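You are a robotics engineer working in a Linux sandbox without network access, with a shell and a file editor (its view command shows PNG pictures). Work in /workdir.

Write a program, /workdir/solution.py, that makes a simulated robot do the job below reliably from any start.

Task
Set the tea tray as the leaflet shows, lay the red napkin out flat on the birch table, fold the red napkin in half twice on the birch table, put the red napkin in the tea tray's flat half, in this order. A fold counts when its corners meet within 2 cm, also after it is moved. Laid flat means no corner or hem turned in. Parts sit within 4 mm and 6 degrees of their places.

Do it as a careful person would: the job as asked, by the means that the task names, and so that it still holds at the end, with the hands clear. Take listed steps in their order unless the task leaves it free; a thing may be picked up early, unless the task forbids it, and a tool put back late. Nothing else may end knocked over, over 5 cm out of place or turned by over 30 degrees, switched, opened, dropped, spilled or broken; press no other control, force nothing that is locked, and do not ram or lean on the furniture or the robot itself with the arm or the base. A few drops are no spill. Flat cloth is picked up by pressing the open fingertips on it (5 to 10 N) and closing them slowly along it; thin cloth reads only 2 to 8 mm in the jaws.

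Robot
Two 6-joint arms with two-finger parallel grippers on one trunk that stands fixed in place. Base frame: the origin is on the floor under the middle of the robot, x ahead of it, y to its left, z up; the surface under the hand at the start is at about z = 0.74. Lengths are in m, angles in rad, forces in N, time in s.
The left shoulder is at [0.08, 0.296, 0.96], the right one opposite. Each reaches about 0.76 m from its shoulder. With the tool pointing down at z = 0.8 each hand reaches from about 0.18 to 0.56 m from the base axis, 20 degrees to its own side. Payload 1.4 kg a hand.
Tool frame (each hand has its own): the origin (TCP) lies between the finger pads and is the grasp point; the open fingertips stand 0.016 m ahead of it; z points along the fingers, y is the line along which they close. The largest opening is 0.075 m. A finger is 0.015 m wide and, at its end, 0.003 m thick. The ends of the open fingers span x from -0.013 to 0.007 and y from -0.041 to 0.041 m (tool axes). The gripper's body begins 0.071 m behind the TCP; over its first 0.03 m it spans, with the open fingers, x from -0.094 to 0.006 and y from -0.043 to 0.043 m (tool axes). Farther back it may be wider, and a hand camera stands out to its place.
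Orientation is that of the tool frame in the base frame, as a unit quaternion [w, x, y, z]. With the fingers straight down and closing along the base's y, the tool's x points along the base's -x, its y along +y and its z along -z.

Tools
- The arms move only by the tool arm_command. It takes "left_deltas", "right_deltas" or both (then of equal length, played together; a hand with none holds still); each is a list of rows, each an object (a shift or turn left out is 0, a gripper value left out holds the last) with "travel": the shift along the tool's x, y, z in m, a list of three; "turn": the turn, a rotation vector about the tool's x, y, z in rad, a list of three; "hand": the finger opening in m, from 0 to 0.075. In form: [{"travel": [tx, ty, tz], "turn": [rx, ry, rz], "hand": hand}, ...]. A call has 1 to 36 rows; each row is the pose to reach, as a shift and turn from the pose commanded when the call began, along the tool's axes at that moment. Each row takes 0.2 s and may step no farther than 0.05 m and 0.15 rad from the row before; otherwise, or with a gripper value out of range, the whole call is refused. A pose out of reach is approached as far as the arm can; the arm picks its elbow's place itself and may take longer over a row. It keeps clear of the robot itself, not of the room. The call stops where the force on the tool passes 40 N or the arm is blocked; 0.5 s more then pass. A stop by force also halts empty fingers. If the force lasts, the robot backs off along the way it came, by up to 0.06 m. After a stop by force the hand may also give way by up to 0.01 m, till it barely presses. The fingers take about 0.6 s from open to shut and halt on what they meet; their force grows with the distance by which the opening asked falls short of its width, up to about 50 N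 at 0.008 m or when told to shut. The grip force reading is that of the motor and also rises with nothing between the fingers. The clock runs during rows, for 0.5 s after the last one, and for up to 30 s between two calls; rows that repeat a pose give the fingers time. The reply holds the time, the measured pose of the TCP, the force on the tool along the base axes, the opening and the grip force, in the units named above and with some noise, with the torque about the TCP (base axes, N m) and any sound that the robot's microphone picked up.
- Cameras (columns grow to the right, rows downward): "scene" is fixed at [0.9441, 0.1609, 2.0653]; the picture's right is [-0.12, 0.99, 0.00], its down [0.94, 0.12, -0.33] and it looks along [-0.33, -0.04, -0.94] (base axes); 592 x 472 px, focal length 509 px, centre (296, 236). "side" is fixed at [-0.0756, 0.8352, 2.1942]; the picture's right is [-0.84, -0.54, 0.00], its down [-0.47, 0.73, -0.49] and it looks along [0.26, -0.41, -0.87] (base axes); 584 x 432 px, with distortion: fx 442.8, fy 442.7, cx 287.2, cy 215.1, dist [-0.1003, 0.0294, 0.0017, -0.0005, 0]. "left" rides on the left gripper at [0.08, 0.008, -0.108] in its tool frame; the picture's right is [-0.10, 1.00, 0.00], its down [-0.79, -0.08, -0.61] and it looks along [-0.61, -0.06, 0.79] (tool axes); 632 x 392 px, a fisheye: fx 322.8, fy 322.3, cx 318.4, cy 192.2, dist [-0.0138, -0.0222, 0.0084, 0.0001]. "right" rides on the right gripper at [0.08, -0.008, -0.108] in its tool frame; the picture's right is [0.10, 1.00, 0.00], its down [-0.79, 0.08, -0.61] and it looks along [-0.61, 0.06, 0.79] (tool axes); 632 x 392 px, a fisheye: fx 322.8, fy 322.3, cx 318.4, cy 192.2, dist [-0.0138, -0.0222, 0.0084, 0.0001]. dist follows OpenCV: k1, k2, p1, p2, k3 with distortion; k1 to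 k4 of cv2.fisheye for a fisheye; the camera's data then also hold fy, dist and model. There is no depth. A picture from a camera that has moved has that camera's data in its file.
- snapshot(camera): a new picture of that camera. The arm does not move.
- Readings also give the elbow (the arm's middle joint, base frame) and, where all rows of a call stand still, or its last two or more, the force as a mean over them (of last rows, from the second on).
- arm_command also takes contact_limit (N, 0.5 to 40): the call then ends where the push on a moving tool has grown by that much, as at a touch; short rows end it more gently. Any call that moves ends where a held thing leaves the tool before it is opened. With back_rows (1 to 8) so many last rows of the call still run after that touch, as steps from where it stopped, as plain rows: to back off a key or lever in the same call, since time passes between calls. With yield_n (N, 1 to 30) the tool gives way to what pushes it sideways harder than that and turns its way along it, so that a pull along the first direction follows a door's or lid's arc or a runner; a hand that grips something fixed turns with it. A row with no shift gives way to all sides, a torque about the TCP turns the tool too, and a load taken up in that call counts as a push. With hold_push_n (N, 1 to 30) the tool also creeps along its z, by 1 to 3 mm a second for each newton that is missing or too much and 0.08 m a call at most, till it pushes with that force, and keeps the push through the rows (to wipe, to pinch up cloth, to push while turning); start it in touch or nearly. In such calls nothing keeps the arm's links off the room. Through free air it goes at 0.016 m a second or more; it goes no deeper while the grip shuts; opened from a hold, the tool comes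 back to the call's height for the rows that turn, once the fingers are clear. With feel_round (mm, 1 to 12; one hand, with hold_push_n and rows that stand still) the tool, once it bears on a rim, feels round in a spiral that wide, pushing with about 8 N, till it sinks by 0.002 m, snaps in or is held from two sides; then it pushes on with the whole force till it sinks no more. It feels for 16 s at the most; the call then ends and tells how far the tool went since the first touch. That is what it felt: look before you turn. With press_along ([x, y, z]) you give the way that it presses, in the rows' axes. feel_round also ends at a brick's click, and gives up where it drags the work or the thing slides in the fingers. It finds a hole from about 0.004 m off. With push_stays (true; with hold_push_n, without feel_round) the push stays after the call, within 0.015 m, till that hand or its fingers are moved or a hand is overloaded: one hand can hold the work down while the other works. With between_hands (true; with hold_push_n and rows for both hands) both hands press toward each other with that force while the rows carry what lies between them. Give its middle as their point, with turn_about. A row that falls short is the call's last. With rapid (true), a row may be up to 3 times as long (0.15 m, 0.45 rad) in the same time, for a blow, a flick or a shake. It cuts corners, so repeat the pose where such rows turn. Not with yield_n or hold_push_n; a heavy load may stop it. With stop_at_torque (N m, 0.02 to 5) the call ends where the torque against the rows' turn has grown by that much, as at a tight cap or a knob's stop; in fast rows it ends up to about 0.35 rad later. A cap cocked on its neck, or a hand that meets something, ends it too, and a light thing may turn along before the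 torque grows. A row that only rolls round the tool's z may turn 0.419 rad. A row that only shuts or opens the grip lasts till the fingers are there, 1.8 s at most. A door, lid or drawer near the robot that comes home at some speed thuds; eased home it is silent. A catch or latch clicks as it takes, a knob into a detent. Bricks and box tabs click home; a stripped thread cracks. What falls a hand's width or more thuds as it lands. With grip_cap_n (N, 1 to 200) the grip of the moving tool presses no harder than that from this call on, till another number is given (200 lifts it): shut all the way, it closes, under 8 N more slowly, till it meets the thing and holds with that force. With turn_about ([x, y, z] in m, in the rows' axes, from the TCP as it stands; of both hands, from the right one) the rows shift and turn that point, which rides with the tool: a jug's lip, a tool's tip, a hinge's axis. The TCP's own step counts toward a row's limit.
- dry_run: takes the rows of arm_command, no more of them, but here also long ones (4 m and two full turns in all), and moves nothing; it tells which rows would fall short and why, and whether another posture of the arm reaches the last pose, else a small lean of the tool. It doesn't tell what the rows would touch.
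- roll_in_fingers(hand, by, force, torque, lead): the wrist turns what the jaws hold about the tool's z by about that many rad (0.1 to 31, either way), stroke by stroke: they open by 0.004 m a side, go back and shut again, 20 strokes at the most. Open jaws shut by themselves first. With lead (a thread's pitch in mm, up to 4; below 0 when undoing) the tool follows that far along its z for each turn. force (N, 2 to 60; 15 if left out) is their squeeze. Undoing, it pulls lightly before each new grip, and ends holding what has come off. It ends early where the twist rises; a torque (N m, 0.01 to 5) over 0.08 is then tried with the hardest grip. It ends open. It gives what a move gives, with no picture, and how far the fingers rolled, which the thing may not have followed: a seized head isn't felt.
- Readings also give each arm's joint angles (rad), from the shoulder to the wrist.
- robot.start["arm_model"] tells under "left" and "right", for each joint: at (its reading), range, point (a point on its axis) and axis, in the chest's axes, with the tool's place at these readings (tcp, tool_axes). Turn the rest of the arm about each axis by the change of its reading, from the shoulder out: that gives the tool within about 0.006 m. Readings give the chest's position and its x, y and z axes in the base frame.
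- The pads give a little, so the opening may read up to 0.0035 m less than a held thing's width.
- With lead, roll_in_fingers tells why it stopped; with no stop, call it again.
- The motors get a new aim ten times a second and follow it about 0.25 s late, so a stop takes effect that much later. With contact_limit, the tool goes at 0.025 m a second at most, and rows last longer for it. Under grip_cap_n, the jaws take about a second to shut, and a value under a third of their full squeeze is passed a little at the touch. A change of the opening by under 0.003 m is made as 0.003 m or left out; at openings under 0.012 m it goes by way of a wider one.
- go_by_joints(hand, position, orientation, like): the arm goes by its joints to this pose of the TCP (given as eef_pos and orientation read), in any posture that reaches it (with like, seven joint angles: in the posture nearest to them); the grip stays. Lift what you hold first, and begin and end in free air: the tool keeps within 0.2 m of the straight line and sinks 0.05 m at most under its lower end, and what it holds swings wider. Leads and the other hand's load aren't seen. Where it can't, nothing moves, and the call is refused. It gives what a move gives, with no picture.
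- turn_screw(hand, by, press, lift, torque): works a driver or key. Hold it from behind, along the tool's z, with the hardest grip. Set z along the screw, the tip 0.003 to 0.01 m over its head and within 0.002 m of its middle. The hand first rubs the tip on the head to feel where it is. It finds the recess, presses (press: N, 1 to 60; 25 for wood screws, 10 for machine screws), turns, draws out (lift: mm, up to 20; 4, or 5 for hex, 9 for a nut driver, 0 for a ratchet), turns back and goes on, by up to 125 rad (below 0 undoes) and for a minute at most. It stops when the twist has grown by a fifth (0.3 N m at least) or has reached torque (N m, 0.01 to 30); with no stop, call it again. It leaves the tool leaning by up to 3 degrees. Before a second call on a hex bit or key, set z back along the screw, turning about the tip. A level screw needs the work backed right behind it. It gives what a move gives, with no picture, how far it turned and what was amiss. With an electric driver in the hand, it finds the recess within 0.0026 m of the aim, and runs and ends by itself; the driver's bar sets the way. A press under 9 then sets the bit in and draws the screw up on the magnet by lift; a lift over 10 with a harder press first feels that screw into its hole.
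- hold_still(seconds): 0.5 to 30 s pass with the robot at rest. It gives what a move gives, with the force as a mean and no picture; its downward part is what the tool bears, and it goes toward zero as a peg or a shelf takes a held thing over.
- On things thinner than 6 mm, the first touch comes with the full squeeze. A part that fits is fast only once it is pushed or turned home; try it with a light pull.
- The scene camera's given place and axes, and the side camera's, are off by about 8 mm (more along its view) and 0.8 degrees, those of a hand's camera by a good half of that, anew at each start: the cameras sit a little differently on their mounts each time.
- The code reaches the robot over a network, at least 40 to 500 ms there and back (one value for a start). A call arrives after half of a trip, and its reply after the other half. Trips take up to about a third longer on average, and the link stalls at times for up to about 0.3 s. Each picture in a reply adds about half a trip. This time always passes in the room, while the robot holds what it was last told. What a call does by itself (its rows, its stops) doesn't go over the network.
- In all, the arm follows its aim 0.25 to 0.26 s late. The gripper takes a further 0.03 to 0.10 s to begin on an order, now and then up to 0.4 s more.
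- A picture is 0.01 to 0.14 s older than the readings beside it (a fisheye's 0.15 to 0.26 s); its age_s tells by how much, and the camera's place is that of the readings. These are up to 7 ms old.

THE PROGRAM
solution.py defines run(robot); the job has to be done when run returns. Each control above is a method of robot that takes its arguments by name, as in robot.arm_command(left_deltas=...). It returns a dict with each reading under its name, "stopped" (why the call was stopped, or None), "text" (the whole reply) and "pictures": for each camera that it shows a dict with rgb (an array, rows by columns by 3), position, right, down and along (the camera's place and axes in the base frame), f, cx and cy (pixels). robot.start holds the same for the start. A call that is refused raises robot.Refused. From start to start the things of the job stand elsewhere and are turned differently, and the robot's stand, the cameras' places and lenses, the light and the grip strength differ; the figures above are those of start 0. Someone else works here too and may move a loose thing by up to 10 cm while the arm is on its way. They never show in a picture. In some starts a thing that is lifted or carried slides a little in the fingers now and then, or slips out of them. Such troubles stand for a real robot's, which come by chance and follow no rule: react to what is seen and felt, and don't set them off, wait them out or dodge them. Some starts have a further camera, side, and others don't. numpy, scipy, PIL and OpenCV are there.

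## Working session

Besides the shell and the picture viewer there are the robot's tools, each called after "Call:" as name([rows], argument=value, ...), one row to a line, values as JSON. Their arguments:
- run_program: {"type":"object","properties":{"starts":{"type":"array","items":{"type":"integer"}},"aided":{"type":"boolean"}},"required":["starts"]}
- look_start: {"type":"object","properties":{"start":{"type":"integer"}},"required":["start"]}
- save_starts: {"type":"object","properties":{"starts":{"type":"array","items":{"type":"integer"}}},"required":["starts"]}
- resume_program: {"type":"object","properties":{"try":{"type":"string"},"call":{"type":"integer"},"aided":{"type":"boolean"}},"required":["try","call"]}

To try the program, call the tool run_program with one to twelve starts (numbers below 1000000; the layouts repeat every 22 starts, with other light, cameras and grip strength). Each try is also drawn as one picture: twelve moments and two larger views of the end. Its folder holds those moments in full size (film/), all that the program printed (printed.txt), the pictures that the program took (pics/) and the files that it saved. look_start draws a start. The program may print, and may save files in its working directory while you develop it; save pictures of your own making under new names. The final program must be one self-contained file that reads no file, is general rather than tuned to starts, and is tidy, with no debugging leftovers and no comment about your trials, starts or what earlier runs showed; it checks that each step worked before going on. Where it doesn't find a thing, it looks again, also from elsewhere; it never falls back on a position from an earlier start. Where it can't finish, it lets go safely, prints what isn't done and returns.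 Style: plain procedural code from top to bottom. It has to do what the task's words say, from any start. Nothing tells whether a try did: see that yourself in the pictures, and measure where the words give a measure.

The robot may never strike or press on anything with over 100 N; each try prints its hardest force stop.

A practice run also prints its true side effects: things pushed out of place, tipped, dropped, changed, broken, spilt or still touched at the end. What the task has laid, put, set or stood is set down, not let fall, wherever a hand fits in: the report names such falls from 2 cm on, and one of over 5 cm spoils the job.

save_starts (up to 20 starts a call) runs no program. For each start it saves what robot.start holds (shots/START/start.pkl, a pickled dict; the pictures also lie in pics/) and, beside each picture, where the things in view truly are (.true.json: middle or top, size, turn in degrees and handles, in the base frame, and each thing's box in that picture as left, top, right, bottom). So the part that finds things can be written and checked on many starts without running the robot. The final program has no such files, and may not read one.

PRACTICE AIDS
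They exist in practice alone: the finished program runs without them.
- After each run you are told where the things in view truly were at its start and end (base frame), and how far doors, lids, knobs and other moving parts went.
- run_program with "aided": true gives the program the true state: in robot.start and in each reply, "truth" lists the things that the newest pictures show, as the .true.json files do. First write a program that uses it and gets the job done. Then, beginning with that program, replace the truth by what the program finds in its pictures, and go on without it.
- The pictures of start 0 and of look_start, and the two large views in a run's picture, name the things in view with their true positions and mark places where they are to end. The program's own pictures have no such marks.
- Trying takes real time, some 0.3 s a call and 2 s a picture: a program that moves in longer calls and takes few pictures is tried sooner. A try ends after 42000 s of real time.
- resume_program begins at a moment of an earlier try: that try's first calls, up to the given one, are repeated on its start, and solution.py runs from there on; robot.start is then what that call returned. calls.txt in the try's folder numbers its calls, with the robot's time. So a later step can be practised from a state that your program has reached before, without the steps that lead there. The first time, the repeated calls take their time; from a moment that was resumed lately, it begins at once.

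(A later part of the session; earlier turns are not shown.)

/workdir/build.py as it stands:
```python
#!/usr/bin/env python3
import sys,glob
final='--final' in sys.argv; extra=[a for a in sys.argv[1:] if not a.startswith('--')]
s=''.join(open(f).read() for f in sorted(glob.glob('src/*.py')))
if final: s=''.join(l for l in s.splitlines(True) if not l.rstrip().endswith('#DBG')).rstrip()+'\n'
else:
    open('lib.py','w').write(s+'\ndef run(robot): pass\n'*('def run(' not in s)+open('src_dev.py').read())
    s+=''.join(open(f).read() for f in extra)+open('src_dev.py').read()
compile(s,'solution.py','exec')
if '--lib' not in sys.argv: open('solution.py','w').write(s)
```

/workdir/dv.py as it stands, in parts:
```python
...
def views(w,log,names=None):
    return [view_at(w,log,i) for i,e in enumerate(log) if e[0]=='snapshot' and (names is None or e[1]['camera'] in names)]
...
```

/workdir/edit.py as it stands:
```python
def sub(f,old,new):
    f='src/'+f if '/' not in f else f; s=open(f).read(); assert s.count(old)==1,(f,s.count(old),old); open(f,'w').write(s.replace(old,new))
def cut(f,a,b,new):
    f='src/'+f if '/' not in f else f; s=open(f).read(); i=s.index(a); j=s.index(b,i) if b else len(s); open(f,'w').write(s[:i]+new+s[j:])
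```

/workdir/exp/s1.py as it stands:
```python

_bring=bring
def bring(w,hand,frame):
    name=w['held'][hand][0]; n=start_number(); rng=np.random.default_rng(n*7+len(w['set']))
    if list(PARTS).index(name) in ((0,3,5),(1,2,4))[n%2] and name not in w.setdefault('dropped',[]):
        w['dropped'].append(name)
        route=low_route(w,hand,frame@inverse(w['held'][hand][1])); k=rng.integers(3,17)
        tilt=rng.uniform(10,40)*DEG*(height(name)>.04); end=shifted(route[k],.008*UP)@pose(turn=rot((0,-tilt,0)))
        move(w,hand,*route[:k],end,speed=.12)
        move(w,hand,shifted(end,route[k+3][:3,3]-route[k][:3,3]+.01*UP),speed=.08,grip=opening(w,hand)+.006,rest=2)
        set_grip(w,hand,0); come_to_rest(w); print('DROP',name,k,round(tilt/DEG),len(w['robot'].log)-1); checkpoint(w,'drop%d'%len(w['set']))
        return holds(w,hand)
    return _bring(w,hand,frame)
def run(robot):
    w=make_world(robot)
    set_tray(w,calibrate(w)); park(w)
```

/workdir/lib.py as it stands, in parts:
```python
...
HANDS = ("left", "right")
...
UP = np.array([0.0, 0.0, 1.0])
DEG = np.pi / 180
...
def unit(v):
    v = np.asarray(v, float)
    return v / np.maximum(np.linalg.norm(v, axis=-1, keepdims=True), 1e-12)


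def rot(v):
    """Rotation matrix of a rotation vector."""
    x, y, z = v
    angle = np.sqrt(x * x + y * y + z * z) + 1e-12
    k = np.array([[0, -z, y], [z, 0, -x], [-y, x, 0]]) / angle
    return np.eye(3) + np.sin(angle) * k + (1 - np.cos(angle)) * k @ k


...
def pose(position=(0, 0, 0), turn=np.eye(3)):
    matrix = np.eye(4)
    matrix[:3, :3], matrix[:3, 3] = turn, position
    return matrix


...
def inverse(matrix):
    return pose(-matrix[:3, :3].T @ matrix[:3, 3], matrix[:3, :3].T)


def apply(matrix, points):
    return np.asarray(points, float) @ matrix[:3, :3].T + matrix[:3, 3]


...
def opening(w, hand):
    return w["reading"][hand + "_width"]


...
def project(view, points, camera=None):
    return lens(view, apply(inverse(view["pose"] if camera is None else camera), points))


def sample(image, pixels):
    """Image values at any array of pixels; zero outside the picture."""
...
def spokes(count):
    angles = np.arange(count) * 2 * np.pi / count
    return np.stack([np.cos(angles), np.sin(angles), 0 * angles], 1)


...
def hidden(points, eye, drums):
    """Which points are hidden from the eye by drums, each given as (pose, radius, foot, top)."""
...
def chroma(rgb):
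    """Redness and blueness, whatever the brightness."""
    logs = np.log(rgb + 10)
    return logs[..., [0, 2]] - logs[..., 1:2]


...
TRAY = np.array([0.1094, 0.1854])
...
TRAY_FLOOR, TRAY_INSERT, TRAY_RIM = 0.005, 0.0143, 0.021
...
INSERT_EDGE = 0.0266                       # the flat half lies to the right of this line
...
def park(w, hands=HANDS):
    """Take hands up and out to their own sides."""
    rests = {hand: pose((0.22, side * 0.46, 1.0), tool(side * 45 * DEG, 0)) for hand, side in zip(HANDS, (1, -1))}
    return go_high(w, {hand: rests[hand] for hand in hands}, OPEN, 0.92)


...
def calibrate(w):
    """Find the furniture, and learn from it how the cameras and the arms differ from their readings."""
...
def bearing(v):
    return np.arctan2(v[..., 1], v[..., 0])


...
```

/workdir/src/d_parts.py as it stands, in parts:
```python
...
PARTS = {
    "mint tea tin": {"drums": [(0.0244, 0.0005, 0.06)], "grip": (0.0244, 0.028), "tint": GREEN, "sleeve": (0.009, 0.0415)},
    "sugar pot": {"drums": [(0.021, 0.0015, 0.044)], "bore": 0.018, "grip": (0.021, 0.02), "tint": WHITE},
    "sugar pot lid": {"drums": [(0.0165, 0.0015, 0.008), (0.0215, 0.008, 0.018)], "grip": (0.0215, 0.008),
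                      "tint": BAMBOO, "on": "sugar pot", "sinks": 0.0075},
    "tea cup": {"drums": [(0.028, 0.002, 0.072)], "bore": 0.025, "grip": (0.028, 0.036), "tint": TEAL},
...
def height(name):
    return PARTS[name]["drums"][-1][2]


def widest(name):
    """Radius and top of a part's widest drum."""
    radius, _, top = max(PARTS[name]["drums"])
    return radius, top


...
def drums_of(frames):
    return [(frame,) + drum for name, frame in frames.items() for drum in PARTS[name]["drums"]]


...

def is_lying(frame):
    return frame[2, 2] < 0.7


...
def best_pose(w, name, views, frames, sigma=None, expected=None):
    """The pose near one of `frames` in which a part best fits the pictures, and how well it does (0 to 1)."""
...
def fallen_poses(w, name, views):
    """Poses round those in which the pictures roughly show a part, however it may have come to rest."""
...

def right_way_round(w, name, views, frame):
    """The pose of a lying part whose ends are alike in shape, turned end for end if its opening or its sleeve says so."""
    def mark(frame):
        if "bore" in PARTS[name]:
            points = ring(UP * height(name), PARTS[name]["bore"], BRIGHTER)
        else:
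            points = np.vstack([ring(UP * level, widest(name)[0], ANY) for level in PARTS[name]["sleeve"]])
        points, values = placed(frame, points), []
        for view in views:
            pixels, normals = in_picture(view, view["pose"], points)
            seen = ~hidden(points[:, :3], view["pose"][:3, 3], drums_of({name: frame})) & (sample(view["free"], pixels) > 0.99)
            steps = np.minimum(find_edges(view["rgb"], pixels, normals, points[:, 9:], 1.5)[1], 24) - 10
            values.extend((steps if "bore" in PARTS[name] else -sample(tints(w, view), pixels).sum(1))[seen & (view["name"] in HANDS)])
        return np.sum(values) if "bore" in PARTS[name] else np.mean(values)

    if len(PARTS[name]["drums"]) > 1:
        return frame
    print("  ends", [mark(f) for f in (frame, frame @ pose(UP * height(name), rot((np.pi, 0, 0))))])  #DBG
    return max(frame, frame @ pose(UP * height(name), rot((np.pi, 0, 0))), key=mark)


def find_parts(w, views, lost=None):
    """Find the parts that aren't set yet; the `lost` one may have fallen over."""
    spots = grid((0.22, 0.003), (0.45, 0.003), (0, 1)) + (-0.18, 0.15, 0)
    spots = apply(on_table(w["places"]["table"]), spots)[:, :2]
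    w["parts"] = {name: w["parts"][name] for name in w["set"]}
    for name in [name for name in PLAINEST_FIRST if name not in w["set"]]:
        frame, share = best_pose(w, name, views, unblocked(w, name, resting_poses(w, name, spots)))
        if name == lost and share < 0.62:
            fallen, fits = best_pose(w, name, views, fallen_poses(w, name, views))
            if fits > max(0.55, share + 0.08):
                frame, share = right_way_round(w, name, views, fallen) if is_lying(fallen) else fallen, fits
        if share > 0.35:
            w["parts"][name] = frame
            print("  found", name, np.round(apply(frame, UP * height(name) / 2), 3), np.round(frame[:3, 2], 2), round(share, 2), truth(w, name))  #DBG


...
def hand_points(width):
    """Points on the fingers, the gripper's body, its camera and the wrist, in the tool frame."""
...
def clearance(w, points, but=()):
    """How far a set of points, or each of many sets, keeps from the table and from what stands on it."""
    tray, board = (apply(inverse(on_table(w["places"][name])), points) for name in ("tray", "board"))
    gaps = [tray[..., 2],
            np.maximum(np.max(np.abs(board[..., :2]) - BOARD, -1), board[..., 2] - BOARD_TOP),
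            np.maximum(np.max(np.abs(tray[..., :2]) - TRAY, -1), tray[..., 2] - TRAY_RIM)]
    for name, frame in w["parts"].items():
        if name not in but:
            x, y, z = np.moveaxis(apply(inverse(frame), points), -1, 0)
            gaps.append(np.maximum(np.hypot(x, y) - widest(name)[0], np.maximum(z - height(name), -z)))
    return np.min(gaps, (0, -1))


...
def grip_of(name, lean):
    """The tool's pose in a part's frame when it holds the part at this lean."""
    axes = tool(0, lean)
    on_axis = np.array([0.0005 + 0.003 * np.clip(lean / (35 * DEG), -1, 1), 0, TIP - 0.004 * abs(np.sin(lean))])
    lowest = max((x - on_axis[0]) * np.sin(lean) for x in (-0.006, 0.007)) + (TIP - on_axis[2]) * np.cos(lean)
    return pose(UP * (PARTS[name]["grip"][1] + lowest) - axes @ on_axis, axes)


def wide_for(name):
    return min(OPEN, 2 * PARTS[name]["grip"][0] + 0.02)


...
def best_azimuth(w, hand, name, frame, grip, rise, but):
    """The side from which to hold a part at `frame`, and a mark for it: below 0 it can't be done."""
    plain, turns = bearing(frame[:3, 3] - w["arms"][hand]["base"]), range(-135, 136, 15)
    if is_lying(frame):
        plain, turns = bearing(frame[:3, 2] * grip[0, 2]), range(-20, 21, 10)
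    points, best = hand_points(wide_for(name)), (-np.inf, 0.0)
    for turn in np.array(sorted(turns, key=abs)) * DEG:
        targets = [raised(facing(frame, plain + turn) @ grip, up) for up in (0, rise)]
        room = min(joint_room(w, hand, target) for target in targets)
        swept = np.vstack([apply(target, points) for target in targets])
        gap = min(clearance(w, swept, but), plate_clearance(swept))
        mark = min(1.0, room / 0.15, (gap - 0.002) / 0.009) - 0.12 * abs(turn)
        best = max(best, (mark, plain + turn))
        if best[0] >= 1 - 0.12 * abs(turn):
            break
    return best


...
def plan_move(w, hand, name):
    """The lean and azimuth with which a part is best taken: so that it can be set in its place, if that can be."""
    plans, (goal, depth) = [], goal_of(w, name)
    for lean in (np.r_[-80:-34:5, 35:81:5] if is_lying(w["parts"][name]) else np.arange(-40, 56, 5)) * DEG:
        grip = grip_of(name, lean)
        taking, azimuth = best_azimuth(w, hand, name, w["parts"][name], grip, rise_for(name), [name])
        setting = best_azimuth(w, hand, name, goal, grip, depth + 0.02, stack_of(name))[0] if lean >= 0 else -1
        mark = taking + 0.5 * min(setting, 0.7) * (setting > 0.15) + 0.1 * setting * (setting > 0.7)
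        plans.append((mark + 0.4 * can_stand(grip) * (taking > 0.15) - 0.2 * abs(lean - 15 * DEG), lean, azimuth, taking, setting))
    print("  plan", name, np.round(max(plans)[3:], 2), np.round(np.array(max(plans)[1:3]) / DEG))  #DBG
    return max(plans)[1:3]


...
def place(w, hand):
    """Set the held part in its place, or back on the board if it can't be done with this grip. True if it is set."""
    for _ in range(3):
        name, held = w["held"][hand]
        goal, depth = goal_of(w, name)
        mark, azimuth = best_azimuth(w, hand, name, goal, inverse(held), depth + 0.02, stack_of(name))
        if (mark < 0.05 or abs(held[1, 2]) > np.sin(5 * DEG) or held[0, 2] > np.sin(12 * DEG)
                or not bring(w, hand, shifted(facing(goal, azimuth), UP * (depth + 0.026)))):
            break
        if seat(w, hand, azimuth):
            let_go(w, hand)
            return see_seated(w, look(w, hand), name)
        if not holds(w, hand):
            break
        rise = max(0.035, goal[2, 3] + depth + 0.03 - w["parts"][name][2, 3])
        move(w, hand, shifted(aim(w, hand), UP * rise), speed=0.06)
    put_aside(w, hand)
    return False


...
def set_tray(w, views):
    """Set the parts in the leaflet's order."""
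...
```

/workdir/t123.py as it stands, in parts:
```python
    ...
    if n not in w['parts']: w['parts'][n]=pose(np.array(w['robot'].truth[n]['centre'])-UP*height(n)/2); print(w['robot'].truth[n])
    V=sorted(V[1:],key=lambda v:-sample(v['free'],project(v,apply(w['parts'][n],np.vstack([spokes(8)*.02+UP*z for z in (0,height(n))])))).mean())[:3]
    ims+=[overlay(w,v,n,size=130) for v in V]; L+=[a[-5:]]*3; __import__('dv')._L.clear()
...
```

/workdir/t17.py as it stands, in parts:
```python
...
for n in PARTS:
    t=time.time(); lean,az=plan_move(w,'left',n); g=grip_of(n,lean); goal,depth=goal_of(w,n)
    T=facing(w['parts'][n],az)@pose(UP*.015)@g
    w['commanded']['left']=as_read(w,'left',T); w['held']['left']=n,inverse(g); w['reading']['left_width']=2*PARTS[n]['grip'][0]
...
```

View /workdir/v/a.png

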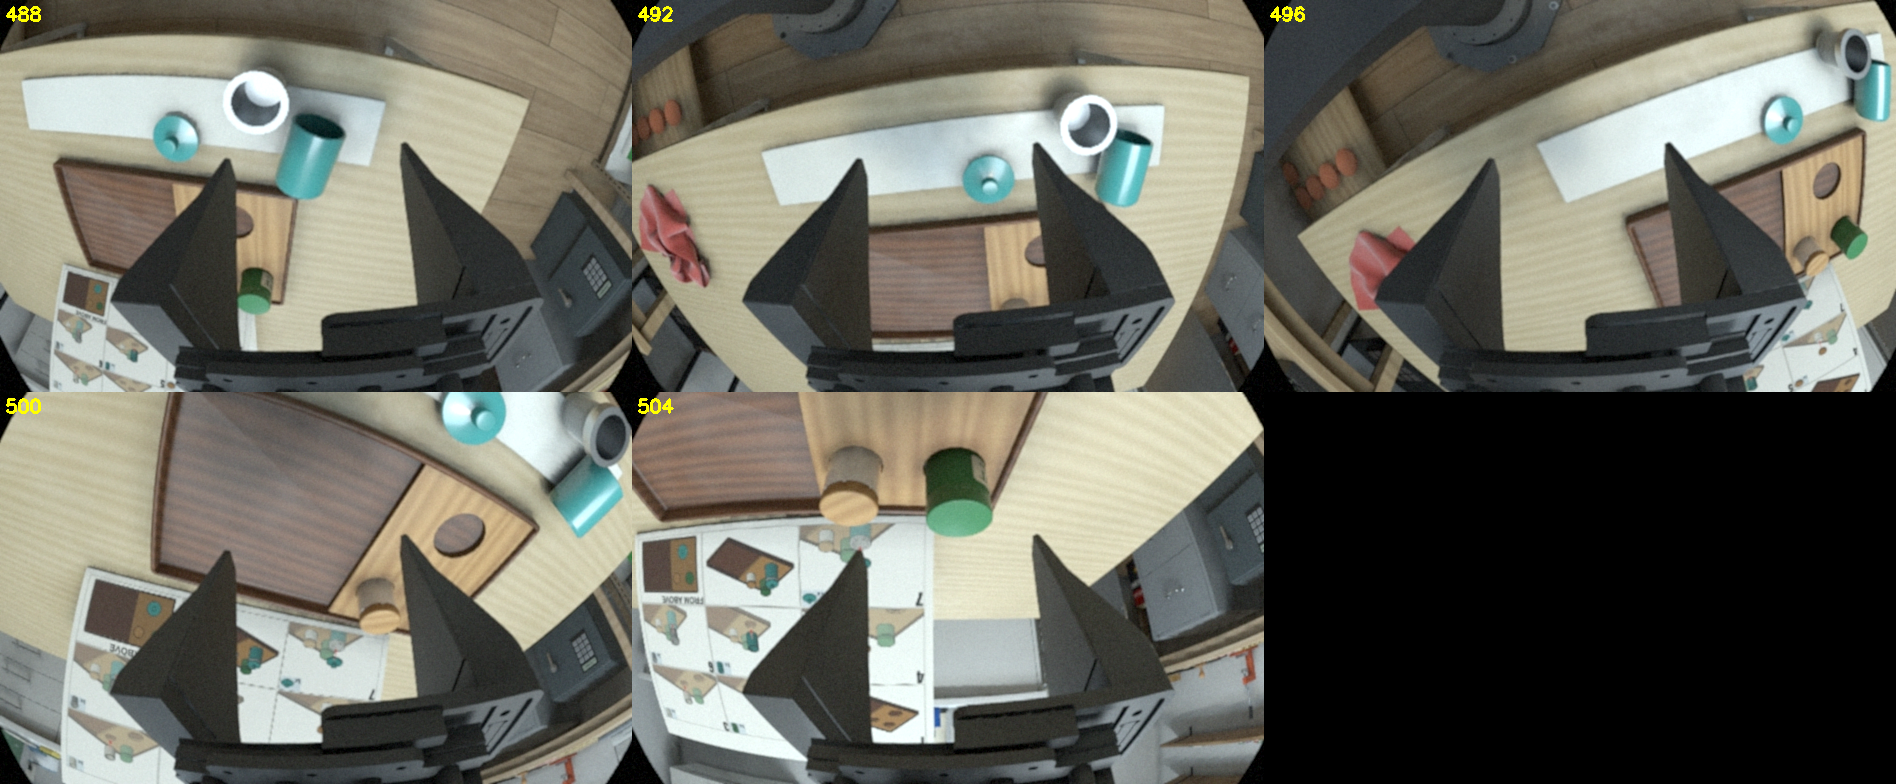

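```bash
cd /workdir && python3 - <<'E'
from edit import *
f='d_parts.py'
cut(f,'def right_way_round(','def find_parts(','''def colours_round(view, name, frame, radius, level):
    """The colours that a picture shows on a circle round a part's axis."""
    points = apply(frame, radius * spokes(40) + level * UP)
    pixels = project(view, points[~hidden(points, view["pose"][:3, 3], drums_of({name: frame}))])
    return sample(view["rgb"], pixels[sample(view["free"], pixels) > 0.99])


def end_mark(name, views, frame):
    """How much the pictures speak for a pose of a part whose ends are alike in shape: by its sleeve or its dark opening."""
    part, radius, mark = PARTS[name], widest(name)[0], 0
    if "sleeve" in part:
        return -chroma(np.vstack([colours_round(view, name, frame, radius, z) for view in views for z in part["sleeve"]])).mean()
    for view in views:
        end, side = (colours_round(view, name, frame, *circle) for circle in ((radius / 2, height(name)), (radius, height(name) / 2)))
        if len(end) and len(side):
            mark += len(end) * unit(apply(inverse(frame), view["pose"][:3, 3]) - height(name) * UP)[2] * (0.6 - end.mean() / side.mean())
    return mark


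def see_fallen(w, name, views):
    """The pose of a part that may rest in any way, and how well it fits."""
    frame, share = best_pose(w, name, views, fallen_poses(w, name, views))
    if share and len(PARTS[name]["drums"]) == 1 and is_lying(frame):
        ends = frame, frame @ pose(UP * height(name), rot((np.pi, 0, 0)))
        print("  ends", [end_mark(name, views[1:], end) for end in ends])  #DBG
        frame = max(ends, key=lambda end: end_mark(name, [view for view in views if view["name"] in HANDS], end))
    return frame, share


''')
sub(f,'''            fallen, fits = best_pose(w, name, views, fallen_poses(w, name, views))
            if fits > max(0.55, share + 0.08):
                frame, share = right_way_round(w, name, views, fallen) if is_lying(fallen) else fallen, fits
''','''            fallen, fits = see_fallen(w, name, views)
            if fits > max(0.55, share + 0.08):
                frame, share = fallen, fits
''')
sub(f,'''def is_lying(frame):
    return frame[2, 2] < 0.7
''','''def is_lying(frame):
    return frame[2, 2] < np.cos(28 * DEG)
''')
sub(f,'''        plain, turns = bearing(frame[:3, 2] * grip[0, 2]), range(-20, 21, 10)
    points, best = hand_points(wide_for(name)), (-np.inf, 0.0)
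    for turn in np.array(sorted(turns, key=abs)) * DEG:
''','''        plains, turns = bearing(frame[:3, 2]) + np.array([0, np.pi]), range(-40, 41, 10)
    points, best = hand_points(wide_for(name)), (-np.inf, 0.0)
    for turn, plain in product(np.array(sorted(turns, key=abs)) * DEG, plains):
''')
sub(f,'''    plain, turns = bearing(frame[:3, 3] - w["arms"][hand]["base"]), range(-135, 136, 15)''','''    plains, turns = [bearing(frame[:3, 3] - w["arms"][hand]["base"])], range(-135, 136, 15)''')
sub(f,'''    for lean in (np.r_[-80:-34:5, 35:81:5] if is_lying(w["parts"][name]) else np.arange(-40, 56, 5)) * DEG:''','''    for lean in np.array(range(-135, 136, 5) if is_lying(w["parts"][name]) else range(-40, 56, 5)) * DEG:''')
sub(f,'''    return pose(UP * (PARTS[name]["grip"][1] + lowest) - axes @ on_axis, axes)''','''    level = PARTS[name]["grip"][1] + lowest + 0.011 * max(0, abs(lean) - 70 * DEG)
    return pose(UP * level - axes @ on_axis, axes)''')
sub(f,'''            np.maximum(np.max(np.abs(tray[..., :2]) - TRAY, -1), tray[..., 2] - TRAY_RIM)]
''','''            np.maximum(np.abs(outside + 0.003) - 0.003, tray[..., 2] - TRAY_RIM),
            np.maximum(np.maximum(outside, INSERT_EDGE - tray[..., 1]), tray[..., 2] - TRAY_INSERT)]
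''')
sub(f,'''    gaps = [tray[..., 2],
''','''    outside = np.max(np.abs(tray[..., :2]) - TRAY, -1)
    gaps = [tray[..., 2] - TRAY_FLOOR * (outside < 0),
''')
sub(f,'''(mark < 0.05 or abs(held[1, 2])''','''(mark < 0.05 or abs(held[1, 2])''')
E
./build.py --lib >/dev/null
cat >> t123.py <<'E'
E
python3 - <<'E'
from edit import *
sub('./t123.py',"    V=sorted(V[1:]","    plan_move(w,'left',n)\n    V=sorted(V[1:]")
E
python3 t123.py 124_start365:4,124_start366:3,124_start369:4 a > /tmp/o0 & python3 t123.py 124_start374:0,124_start376:5,124_start370:5,124_start371:1 b > /tmp/o1; wait; cat /tmp/o0 /tmp/o1
```

```text
124_start365:4 ['  found tea infuser [0.43  0.411 0.774] [ 0.75 -0.05  0.66] 0.7 ([0.435, 0.409, 0.774], 49)'] 74
  plan tea infuser [0.98 1.  ] [ 45. -14.]
124_start366:3 ['  ends [np.float64(-0.6581879929374204), np.float64(10.158672884085272)]', '  found tea cup [0.379 0.578 0.775] [-0.99  0.15  0.01] 0.67 ([0.388, 0.568, 0.776], 89)'] 40
  plan tea cup [ 0.85 -1.  ] [-90. 361.]
124_start369:4 ['  found tea infuser [0.37  0.577 0.771] [-0.22 -0.02 -0.98] 0.64 ([0.37, 0.574, 0.772], 169)'] 72
  plan tea infuser [ 0.12 -1.  ] [-120.    6.]
593 MB
124_start374:0 ['  ends [np.float32(0.30532154), np.float32(0.24731106)]', '  found mint tea tin [0.557 0.424 0.775] [ 0.83 -0.51 -0.24] 0.82 ([0.553, 0.425, 0.776], 104)'] 36
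  plan mint tea tin [  1.   -13.65] [125. -32.]
124_start376:5 ['  found cup lid [0.408 0.43  0.791] [-0.82 -0.23  0.53] 0.74 ([0.403, 0.427, 0.79], 58)'] 31
  plan cup lid [1. 1.] [ 5. 15.]
124_start370:5 ['  found cup lid [0.383 0.357 0.765] [-0.59  0.02  0.8 ] 0.74 ([0.379, 0.355, 0.764], 39)'] 34
  plan cup lid [1. 1.] [ 15. 358.]
124_start371:1 ['  found sugar pot [0.513 0.385 0.767] [0.   0.01 1.  ] 0.84 ([0.518, 0.385, 0.767], 0)'] 9
  plan sugar pot [0.95 0.82] [25. 11.]
452 MB
```

```bash
cd /workdir && python3 - <<'E'
from edit import *
sub('d_parts.py','TIP - 0.004 * abs(np.sin(lean))','TIP - 0.007 * np.sin(lean) ** 2')
sub('./exp/s1.py','((0,3,5),(1,2,4))[n%2]','((0,3),(1,4))[n%2]')
sub('./exp/s1.py','rng.uniform(10,40)*DEG','rng.uniform(20,45)*DEG*(1.3 if "pot" in name else 1)')
sub('./exp/s1.py',"    set_tray(w,calibrate(w)); park(w)","    try: set_tray(w,calibrate(w))\n    except RuntimeError as e: print(e)")
sub('./exp/s1.py',"    if list(PARTS)","    if name=='cup lid' or w['reading']['t']>1100 or (n%2==0 and 'infuser' in name): raise RuntimeError('enough')\n    if list(PARTS)")
E
./build.py exp/s1.py
```

```text
(no output)
```

Call:
run_program(starts=[377,378,379,380,381,382,383,384,385,386], aided=true)

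```text
start 377: the program ran to its end; ended at 820 s after 591 calls; force stops 0; side effects: desk lid is still touched; picture: runs/125_start377/film.png
truly, at the start (base frame, m): wooden tea tray middle [0.51, 0.28, 0.751], turned -90.0 degrees; tea cup middle [0.337, 0.496, 0.784], turned 13.0 degrees; mint tea tin middle [0.315, 0.234, 0.778], turned -90.0 degrees; sugar pot middle [0.315, 0.154, 0.77], turned -90.0 degrees; tea infuser middle [0.315, 0.41, 0.775], turned -90.0 degrees; cup lid middle [0.35, 0.333, 0.763], turned 3.0 degrees; sugar pot lid middle [0.315, 0.077, 0.757], turned -90.0 degrees; red napkin middle [0.444, -0.316, 0.758], its own corners [[0.508, -0.225, 0.765], [0.483, -0.339, 0.741], [0.423, -0.467, 0.741], [0.383, -0.219, 0.741]], 35% lying open; birch table top [0.63, 0.12, 0.74], turned -90.0 degrees; tea tray's flat half top [0.51, 0.204, 0.745], turned -90.0 degrees; drying board middle [0.315, 0.29, 0.744], turned -90.0 degrees
truly, at the end (base frame, m): wooden tea tray middle [0.51, 0.28, 0.751], turned -90.0 degrees; tea cup middle [0.459, 0.383, 0.781], turned 1.0 degrees; mint tea tin middle [0.562, 0.419, 0.775], turned -3.0 degrees; sugar pot middle [0.561, 0.34, 0.767], turned -51.0 degrees; tea infuser middle [0.459, 0.384, 0.8], turned 90.0 degrees; cup lid middle [0.354, 0.334, 0.78], turned 3.0 degrees; sugar pot lid middle [0.56, 0.34, 0.791], turned -46.0 degrees; red napkin middle [0.444, -0.316, 0.758], its own corners [[0.508, -0.225, 0.765], [0.483, -0.339, 0.741], [0.423, -0.467, 0.741], [0.383, -0.219, 0.741]], 35% lying open; birch table top [0.63, 0.12, 0.74], turned -90.0 degrees; tea tray's flat half top [0.51, 0.204, 0.745], turned -90.0 degrees; drying board middle [0.315, 0.29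, 0.744], turned -90.0 degrees; moisture meter middle [0.25, -0.667, 0.91], turned 90.0 degrees; copper watering jug middle [0.038, -0.731, 0.962], turned -70.0 degrees; seedling tray middle [0.52, -0.71, 0.934], turned 90.0 degrees; tea tray leaflet middle [0.761, 0.164, 0.873], turned -91.0 degrees

start 378: the program ran to its end; ended at 850 s after 523 calls; force stops 0; side effects: desk infuser is still touched; picture: runs/125_start378/film.png
truly, at the start (base frame, m): wooden tea tray middle [0.618, 0.302, 0.751], turned -90.0 degrees; tea cup middle [0.437, 0.5, 0.784], turned 177.0 degrees; mint tea tin middle [0.363, 0.216, 0.776], turned -172.0 degrees; sugar pot middle [0.448, 0.142, 0.77], turned 151.0 degrees; tea infuser middle [0.427, 0.395, 0.775], turned 178.0 degrees; cup lid middle [0.415, 0.32, 0.763], turned -90.0 degrees; sugar pot lid middle [0.39, 0.051, 0.757], turned -122.0 degrees; red napkin middle [0.54, -0.257, 0.759], its own corners [[0.582, -0.157, 0.756], [0.591, -0.281, 0.741], [0.547, -0.413, 0.741], [0.438, -0.173, 0.741]], 37% lying open; birch table top [0.73, 0.12, 0.74], turned -90.0 degrees; tea tray's flat half top [0.618, 0.226, 0.745], turned -90.0 degrees; drying board middle [0.415, 0.29, 0.744], turned -90.0 degrees
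truly, at the end (base frame, m): wooden tea tray middle [0.619, 0.302, 0.751], turned -90.0 degrees; tea cup middle [0.566, 0.406, 0.781], turned 160.0 degrees; mint tea tin middle [0.672, 0.443, 0.775], turned 26.0 degrees; sugar pot middle [0.672, 0.364, 0.767], turned 179.0 degrees; tea infuser middle [0.429, 0.395, 0.793], turned 179.0 degrees; cup lid middle [0.415, 0.32, 0.763], turned -90.0 degrees; sugar pot lid middle [0.673, 0.364, 0.791], turned 11.0 degrees; red napkin middle [0.54, -0.257, 0.759], its own corners [[0.582, -0.157, 0.756], [0.591, -0.281, 0.741], [0.547, -0.413, 0.741], [0.438, -0.173, 0.741]], 37% lying open; birch table top [0.73, 0.12, 0.74], turned -90.0 degrees; tea tray's flat half top [0.619, 0.226, 0.745], turned -90.0 degrees; drying board middle [0.415, 0.29, 0.744], turned -90.0 degrees; moisture meter middle [0.35, -0.667, 0.91], turned 90.0 degrees; copper watering jug middle [0.138, -0.731, 0.962], turned -70.0 degrees; soaking bowl middle [-0.07, -0.68, 0.928], turned 90.0 degrees; seed jar lid middle [0.01, -0.85, 0.984], turned 90.0 degrees; seed jar middle [0.01, -0.85, 0.944], turned 90.0 degrees

start 379: the program ran to its end; ended at 781 s after 537 calls; force stops 0; side effects: desk lid is still touched; picture: runs/125_start379/film.png
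truly, at the start (base frame, m): wooden tea tray middle [0.61, 0.28, 0.751], turned -90.0 degrees; tea cup middle [0.445, 0.522, 0.784], turned 81.0 degrees; mint tea tin middle [0.431, 0.219, 0.778], turned 89.0 degrees; sugar pot middle [0.395, 0.136, 0.77], turned -2.0 degrees; tea infuser middle [0.454, 0.409, 0.775], turned -5.0 degrees; cup lid middle [0.415, 0.32, 0.763], turned -90.0 degrees; sugar pot lid middle [0.399, 0.028, 0.753], turned -24.0 degrees; red napkin middle [0.483, -0.246, 0.756], its own corners [[0.554, -0.147, 0.747], [0.507, -0.269, 0.74], [0.499, -0.416, 0.741], [0.391, -0.176, 0.741]], 38% lying open; birch table top [0.73, 0.12, 0.74], turned -90.0 degrees; tea tray's flat half top [0.61, 0.204, 0.745], turned -90.0 degrees; drying board middle [0.415, 0.29, 0.744], turned -90.0 degrees
truly, at the end (base frame, m): wooden tea tray middle [0.61, 0.28, 0.751], turned -90.0 degrees; tea cup middle [0.557, 0.384, 0.781], turned 61.0 degrees; mint tea tin middle [0.663, 0.42, 0.775], turned 112.0 degrees; sugar pot middle [0.663, 0.341, 0.767], turned 51.0 degrees; tea infuser middle [0.558, 0.384, 0.8], turned -32.0 degrees; cup lid middle [0.417, 0.319, 0.78], turned -90.0 degrees; sugar pot lid middle [0.664, 0.341, 0.791], turned 60.0 degrees; red napkin middle [0.483, -0.246, 0.756], its own corners [[0.554, -0.147, 0.747], [0.507, -0.269, 0.74], [0.499, -0.416, 0.741], [0.391, -0.176, 0.741]], 38% lying open; birch table top [0.73, 0.12, 0.74], turned -90.0 degrees; tea tray's flat half top [0.61, 0.204, 0.745], turned -90.0 degrees; drying board middle [0.415, 0.29, 0.744], turned -90.0 degrees; moisture meter middle [0.35, -0.667, 0.91], turned 90.0 degrees; copper watering jug middle [0.138, -0.731, 0.962], turned -70.0 degrees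; soaking bowl middle [-0.07, -0.68, 0.928], turned 90.0 degrees; seed jar lid middle [0.01, -0.85, 0.984], turned 90.0 degrees; tea tray leaflet middle [0.859, 0.212, 0.873], turned -93.0 degrees

start 380: the program ran to its end; ended at 1116 s after 738 calls; force stops 0; side effects: none; picture: runs/125_start380/film.png
truly, at the start (base frame, m): wooden tea tray middle [0.61, 0.33, 0.751], turned -90.0 degrees; tea cup middle [0.418, 0.569, 0.784], turned 83.0 degrees; mint tea tin middle [0.469, 0.303, 0.775], turned 174.0 degrees; sugar pot middle [0.415, 0.204, 0.77], turned -90.0 degrees; tea infuser middle [0.383, 0.462, 0.775], turned -169.0 degrees; cup lid middle [0.362, 0.288, 0.76], turned -29.0 degrees; sugar pot lid middle [0.367, 0.085, 0.754], turned -91.0 degrees; red napkin middle [0.483, -0.253, 0.759], its own corners [[0.546, -0.15, 0.754], [0.513, -0.265, 0.741], [0.499, -0.401, 0.766], [0.389, -0.182, 0.741]], 32% lying open; birch table top [0.73, 0.17, 0.74], turned -90.0 degrees; tea tray's flat half top [0.61, 0.254, 0.745], turned -90.0 degrees; drying board middle [0.415, 0.34, 0.744], turned -90.0 degrees
truly, at the end (base frame, m): wooden tea tray middle [0.61, 0.33, 0.751], turned -90.0 degrees; tea cup middle [0.421, 0.349, 0.776], turned 0.0 degrees; mint tea tin middle [0.663, 0.47, 0.775], turned -143.0 degrees; sugar pot middle [0.663, 0.392, 0.767], turned -67.0 degrees; tea infuser middle [0.383, 0.462, 0.775], turned -169.0 degrees; cup lid middle [0.362, 0.288, 0.76], turned -29.0 degrees; sugar pot lid middle [0.663, 0.392, 0.791], turned 55.0 degrees; red napkin middle [0.483, -0.253, 0.759], its own corners [[0.546, -0.15, 0.754], [0.513, -0.265, 0.741], [0.499, -0.401, 0.766], [0.389, -0.182,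 0.741]], 32% lying open; birch table top [0.73, 0.17, 0.74], turned -90.0 degrees; tea tray's flat half top [0.61, 0.254, 0.745], turned -90.0 degrees; drying board middle [0.415, 0.34, 0.744], turned -90.0 degrees; moisture meter middle [0.35, -0.617, 0.91], turned 90.0 degrees; copper watering jug middle [0.138, -0.681, 0.962], turned -70.0 degrees; soaking bowl middle [-0.07, -0.63, 0.928], turned 90.0 degrees; seed jar lid middle [0.01, -0.8, 0.984], turned 90.0 degrees; seed jar middle [0.01, -0.8, 0.944], turned 90.0 degrees

start 381: the program ran to its end; ended at 757 s after 425 calls; force stops 0; side effects: none; picture: runs/125_start381/film.png
truly, at the start (base frame, m): wooden tea tray middle [0.664, 0.275, 0.751], turned -96.0 degrees; tea cup middle [0.444, 0.467, 0.784], turned -176.0 degrees; mint tea tin middle [0.41, 0.175, 0.775], turned -36.0 degrees; sugar pot middle [0.465, 0.104, 0.77], turned -90.0 degrees; tea infuser middle [0.406, 0.366, 0.771], turned 122.0 degrees; cup lid middle [0.468, 0.256, 0.763], turned -102.0 degrees; sugar pot lid middle [0.448, -0.021, 0.754], turned 94.0 degrees; red napkin middle [0.521, -0.326, 0.76], its own corners [[0.564, -0.22, 0.749], [0.545, -0.319, 0.741], [0.542, -0.467, 0.778], [0.465, -0.266, 0.741]], 32% lying open; birch table top [0.78, 0.07, 0.74], turned -90.0 degrees; tea tray's flat half top [0.656, 0.199, 0.745], turned -96.0 degrees; drying board middle [0.465, 0.24, 0.744], turned -90.0 degrees
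truly, at the end (base frame, m): wooden tea tray middle [0.714, 0.291, 0.751], turned -94.0 degrees; tea cup middle [0.48, 0.469, 0.776], turned -158.0 degrees; mint tea tin middle [0.775, 0.427, 0.775], turned 42.0 degrees; sugar pot middle [0.467, 0.19, 0.762], turned 82.0 degrees; tea infuser middle [0.413, 0.366, 0.767], turned 123.0 degrees; cup lid middle [0.539, 0.288, 0.763], turned -108.0 degrees; sugar pot lid middle [0.449, -0.015, 0.749], turned 95.0 degrees; red napkin middle [0.521, -0.326, 0.76], its own corners [[0.564, -0.22, 0.749], [0.545, -0.319, 0.741], [0.542, -0.467, 0.778], [0.465, -0.266, 0.741]], 32% lying open; birch table top [0.78, 0.07, 0.74], turned -90.0 degrees; tea tray's flat half top [0.708, 0.214, 0.745], turned -94.0 degrees; drying board middle [0.549, 0.27, 0.744], turned -93.0 degrees; moisture meter middle [0.4, -0.717, 0.91], turned 90.0 degrees; copper watering jug middle [0.188, -0.781, 0.962], turned -70.0 degrees; soaking bowl middle [-0.02, -0.73, 0.928], turned 90.0 degrees; tea tray leaflet middle [0.919, 0.168, 0.873], turned -92.0 degrees

start 382: the program ran to its end; ended at 758 s after 483 calls; force stops 0; side effects: none; picture: runs/125_start382/film.png
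truly, at the start (base frame, m): wooden tea tray middle [0.56, 0.23, 0.751], turned -90.0 degrees; tea cup middle [0.343, 0.505, 0.781], turned -78.0 degrees; mint tea tin middle [0.381, 0.192, 0.778], turned 75.0 degrees; sugar pot middle [0.308, 0.122, 0.766], turned 0.0 degrees; tea infuser middle [0.395, 0.366, 0.775], turned -42.0 degrees; cup lid middle [0.365, 0.27, 0.763], turned -90.0 degrees; sugar pot lid middle [0.365, 0.027, 0.757], turned -90.0 degrees; red napkin middle [0.475, -0.334, 0.758], its own corners [[0.541, -0.241, 0.759], [0.506, -0.34, 0.74], [0.488, -0.467, 0.741], [0.382, -0.24, 0.741]], 34% lying open; birch table top [0.68, 0.07, 0.74], turned -90.0 degrees; tea tray's flat half top [0.56, 0.154, 0.745], turned -90.0 degrees; drying board middle [0.365, 0.24, 0.744], turned -90.0 degrees
truly, at the end (base frame, m): wooden tea tray middle [0.56, 0.23, 0.751], turned -90.0 degrees; tea cup middle [-3.243, 0.945, 0.028], turned 169.0 degrees; mint tea tin middle [0.613, 0.369, 0.775], turned -108.0 degrees; sugar pot middle [0.611, 0.292, 0.767], turned 63.0 degrees; tea infuser middle [0.395, 0.366, 0.775], turned -42.0 degrees; cup lid middle [0.365, 0.27, 0.763], turned -90.0 degrees; sugar pot lid middle [0.611, 0.292, 0.791], turned -50.0 degrees; red napkin middle [0.475, -0.334, 0.758], its own corners [[0.541, -0.241, 0.759], [0.506, -0.34, 0.74], [0.488, -0.467, 0.741], [0.382, -0.24, 0.741]], 34% lying open; birch table top [0.68, 0.07, 0.74], turned -90.0 degrees; tea tray's flat half top [0.56, 0.153, 0.745], turned -90.0 degrees; moisture meter middle [0.3, -0.717, 0.91], turned 90.0 degrees; copper watering jug middle [0.088, -0.781, 0.962], turned -70.0 degrees; drying board middle [0.365, 0.24, 0.744], turned -90.0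 degrees; soaking bowl middle [-0.12, -0.73, 0.928], turned 90.0 degrees; tea tray leaflet middle [0.807, 0.201, 0.873], turned -92.0 degrees

start 383: the program ran to its end; ended at 690 s after 451 calls; force stops 0; side effects: none; picture: runs/125_start383/film.png
truly, at the start (base frame, m): wooden tea tray middle [0.502, 0.376, 0.751], turned -91.0 degrees; tea cup middle [0.284, 0.558, 0.784], turned 169.0 degrees; mint tea tin middle [0.285, 0.292, 0.778], turned 147.0 degrees; sugar pot middle [0.276, 0.215, 0.77], turned 24.0 degrees; tea infuser middle [0.315, 0.46, 0.775], turned -90.0 degrees; cup lid middle [0.266, 0.382, 0.761], turned -172.0 degrees; sugar pot lid middle [0.315, 0.127, 0.757], turned -90.0 degrees; red napkin middle [0.469, -0.253, 0.758], its own corners [[0.477, -0.165, 0.764], [0.503, -0.249, 0.741], [0.531, -0.391, 0.741], [0.34, -0.208, 0.741]], 36% lying open; birch table top [0.63, 0.17, 0.74], turned -90.0 degrees; tea tray's flat half top [0.501, 0.3, 0.745], turned -91.0 degrees; drying board middle [0.315, 0.34, 0.744], turned -90.0 degrees
truly, at the end (base frame, m): wooden tea tray middle [0.502, 0.376, 0.751], turned -91.0 degrees; tea cup middle [0.451, 0.48, 0.781], turned 129.0 degrees; mint tea tin middle [0.558, 0.516, 0.775], turned -128.0 degrees; sugar pot middle [0.554, 0.436, 0.767], turned 81.0 degrees; tea infuser middle [0.657, 0.531, 0.766], turned -94.0 degrees; cup lid middle [0.266, 0.382, 0.761], turned -172.0 degrees; sugar pot lid middle [0.553, 0.435, 0.791], turned -41.0 degrees; red napkin middle [0.469, -0.253, 0.758], its own corners [[0.477, -0.165, 0.764], [0.503, -0.249, 0.741], [0.531, -0.391, 0.741], [0.34, -0.208, 0.741]], 36% lying open; birch table top [0.63, 0.17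, 0.74], turned -90.0 degrees; tea tray's flat half top [0.501, 0.3, 0.745], turned -91.0 degrees; moisture meter middle [0.25, -0.617, 0.91], turned 90.0 degrees; copper watering jug middle [0.038, -0.681, 0.962], turned -70.0 degrees; drying board middle [0.315, 0.34, 0.744], turned -90.0 degrees; seedling tray middle [0.52, -0.66, 0.934], turned 90.0 degrees; soaking bowl middle [-0.17, -0.63, 0.928], turned 90.0 degrees; tea tray leaflet middle [0.74, 0.303, 0.873], turned -87.0 degrees

start 384: the program ran to its end; ended at 650 s after 463 calls; force stops 0; side effects: desk infuser is still touched; picture: runs/125_start384/film.png
truly, at the start (base frame, m): wooden tea tray middle [0.51, 0.38, 0.751], turned -90.0 degrees; tea cup middle [0.261, 0.623, 0.781], turned 161.0 degrees; mint tea tin middle [0.265, 0.33, 0.776], turned 120.0 degrees; sugar pot middle [0.368, 0.233, 0.767], turned -83.0 degrees; tea infuser middle [0.371, 0.626, 0.772], turned -72.0 degrees; cup lid middle [0.267, 0.42, 0.761], turned 122.0 degrees; sugar pot lid middle [0.294, 0.174, 0.757], turned -114.0 degrees; red napkin middle [0.37, -0.21, 0.757], its own corners [[0.397, -0.118, 0.757], [0.402, -0.218, 0.741], [0.412, -0.364, 0.741], [0.248, -0.178, 0.741]], 37% lying open; birch table top [0.63, 0.22, 0.74], turned -90.0 degrees; tea tray's flat half top [0.51, 0.304, 0.745], turned -90.0 degrees; drying board middle [0.315, 0.39, 0.744], turned -90.0 degrees
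truly, at the end (base frame, m): wooden tea tray middle [0.51, 0.38, 0.751], turned -90.0 degrees; tea cup middle [0.457, 0.483, 0.781], turned 71.0 degrees; mint tea tin middle [0.563, 0.52, 0.775], turned 128.0 degrees; sugar pot middle [0.561, 0.441, 0.767], turned -54.0 degrees; tea infuser middle [0.374, 0.629, 0.787], turned -77.0 degrees; cup lid middle [0.267, 0.42, 0.761], turned 122.0 degrees; sugar pot lid middle [0.561, 0.442, 0.791], turned -41.0 degrees; red napkin middle [0.37, -0.21, 0.757], its own corners [[0.397, -0.118, 0.757], [0.402, -0.218, 0.741], [0.412, -0.364, 0.741], [0.248, -0.178, 0.741]], 37% lying open; birch table top [0.63, 0.22, 0.74], turned -90.0 degrees; tea tray's flat half top [0.51, 0.304, 0.745], turned -90.0 degrees; moisture meter middle [0.25, -0.567, 0.91], turned 90.0 degrees; copper watering jug middle [0.038, -0.631, 0.962], turned -70.0 degrees; drying board middle [0.315, 0.39, 0.744], turned -90.0 degrees; seedling tray middle [0.52, -0.61, 0.934], turned 90.0 degrees; soaking bowl middle [-0.17, -0.58, 0.928], turned 90.0 degrees; seed jar lid middle [-0.09, -0.75, 0.984], turned 90.0 degrees

start 385: the program ran to its end; ended at 944 s after 672 calls; force stops 2, the hardest at 71 N; side effects: desk lid is still touched; picture: runs/125_start385/film.png
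truly, at the start (base frame, m): wooden tea tray middle [0.612, 0.294, 0.751], turned -97.0 degrees; tea cup middle [0.397, 0.529, 0.784], turned -122.0 degrees; mint tea tin middle [0.415, 0.234, 0.778], turned -90.0 degrees; sugar pot middle [0.365, 0.141, 0.768], turned -121.0 degrees; tea infuser middle [0.385, 0.414, 0.775], turned -2.0 degrees; cup lid middle [0.425, 0.322, 0.763], turned 83.0 degrees; sugar pot lid middle [0.361, 0.062, 0.753], turned 37.0 degrees; red napkin middle [0.515, -0.267, 0.757], its own corners [[0.525, -0.187, 0.763], [0.565, -0.271, 0.741], [0.558, -0.402, 0.741], [0.401, -0.204, 0.741]], 37% lying open; birch table top [0.73, 0.12, 0.74], turned -90.0 degrees; tea tray's flat half top [0.603, 0.218, 0.745], turned -97.0 degrees; drying board middle [0.415, 0.29, 0.744], turned -90.0 degrees
truly, at the end (base frame, m): wooden tea tray middle [0.612, 0.294, 0.751], turned -97.0 degrees; tea cup middle [0.575, 0.404, 0.781], turned -144.0 degrees; mint tea tin middle [0.683, 0.427, 0.775], turned -68.0 degrees; sugar pot middle [0.673, 0.348, 0.767], turned -92.0 degrees; tea infuser middle [0.575, 0.404, 0.8], turned 2.0 degrees; cup lid middle [0.428, 0.321, 0.779], turned 83.0 degrees; sugar pot lid middle [0.672, 0.347, 0.791], turned 45.0 degrees; red napkin middle [0.515, -0.267, 0.757], its own corners [[0.525, -0.187, 0.763], [0.565, -0.271, 0.741], [0.558, -0.402, 0.741], [0.401, -0.204, 0.741]], 37% lying open; birch table top [0.73, 0.12, 0.74], turned -90.0 degrees; tea tray's flat half top [0.603, 0.218, 0.745], turned -97.0 degrees; drying board middle [0.415, 0.29, 0.744], turned -90.0 degrees; moisture meter middle [0.35, -0.667, 0.91], turned 90.0 degrees; copper watering jug middle [0.138, -0.731, 0.962], turned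 -70.0 degrees; soaking bowl middle [-0.07, -0.68, 0.928], turned 90.0 degrees; tea tray leaflet middle [0.859, 0.215, 0.873], turned -91.0 degrees; seed jar lid middle [0.01, -0.85, 0.984], turned 90.0 degrees

start 386: the program ran to its end; ended at 842 s after 475 calls; force stops 0; side effects: desk infuser is still touched; picture: runs/125_start386/film.png
truly, at the start (base frame, m): wooden tea tray middle [0.563, 0.294, 0.751], turned -92.0 degrees; tea cup middle [0.416, 0.553, 0.781], turned -53.0 degrees; mint tea tin middle [0.342, 0.226, 0.778], turned -7.0 degrees; sugar pot middle [0.313, 0.157, 0.767], turned -17.0 degrees; tea infuser middle [0.391, 0.425, 0.775], turned 56.0 degrees; cup lid middle [0.365, 0.32, 0.763], turned -90.0 degrees; sugar pot lid middle [0.315, 0.083, 0.754], turned 167.0 degrees; red napkin middle [0.453, -0.321, 0.757], its own corners [[0.495, -0.205, 0.766], [0.474, -0.309, 0.741], [0.489, -0.489, 0.741], [0.329, -0.26, 0.741]], 38% lying open; birch table top [0.68, 0.12, 0.74], turned -90.0 degrees; tea tray's flat half top [0.56, 0.218, 0.745], turned -92.0 degrees; drying board middle [0.365, 0.29, 0.744], turned -90.0 degrees
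truly, at the end (base frame, m): wooden tea tray middle [0.563, 0.294, 0.751], turned -92.0 degrees; tea cup middle [0.514, 0.399, 0.781], turned -84.0 degrees; mint tea tin middle [0.62, 0.433, 0.775], turned 27.0 degrees; sugar pot middle [0.617, 0.352, 0.767], turned 64.0 degrees; tea infuser middle [0.39, 0.425, 0.79], turned 56.0 degrees; cup lid middle [0.365, 0.32, 0.763], turned -90.0 degrees; sugar pot lid middle [0.617, 0.352, 0.791], turned -42.0 degrees; red napkin middle [0.453, -0.321, 0.757], its own corners [[0.495, -0.205, 0.766], [0.474, -0.309, 0.741], [0.489, -0.489, 0.741], [0.329, -0.26, 0.741]], 38% lying open; birch table top [0.68, 0.12, 0.74], turned -90.0 degrees; tea tray's flat half top [0.56, 0.218, 0.745], turned -92.0 degrees; drying board middle [0.365, 0.29, 0.744], turned -90.0 degrees; moisture meter middle [0.3, -0.667, 0.91], turned 90.0 degrees; copper watering jug middle [0.088, -0.731, 0.962], turned -70.0 degrees; seedling tray middle [0.57, -0.71, 0.934], turned 90.0 degrees
```

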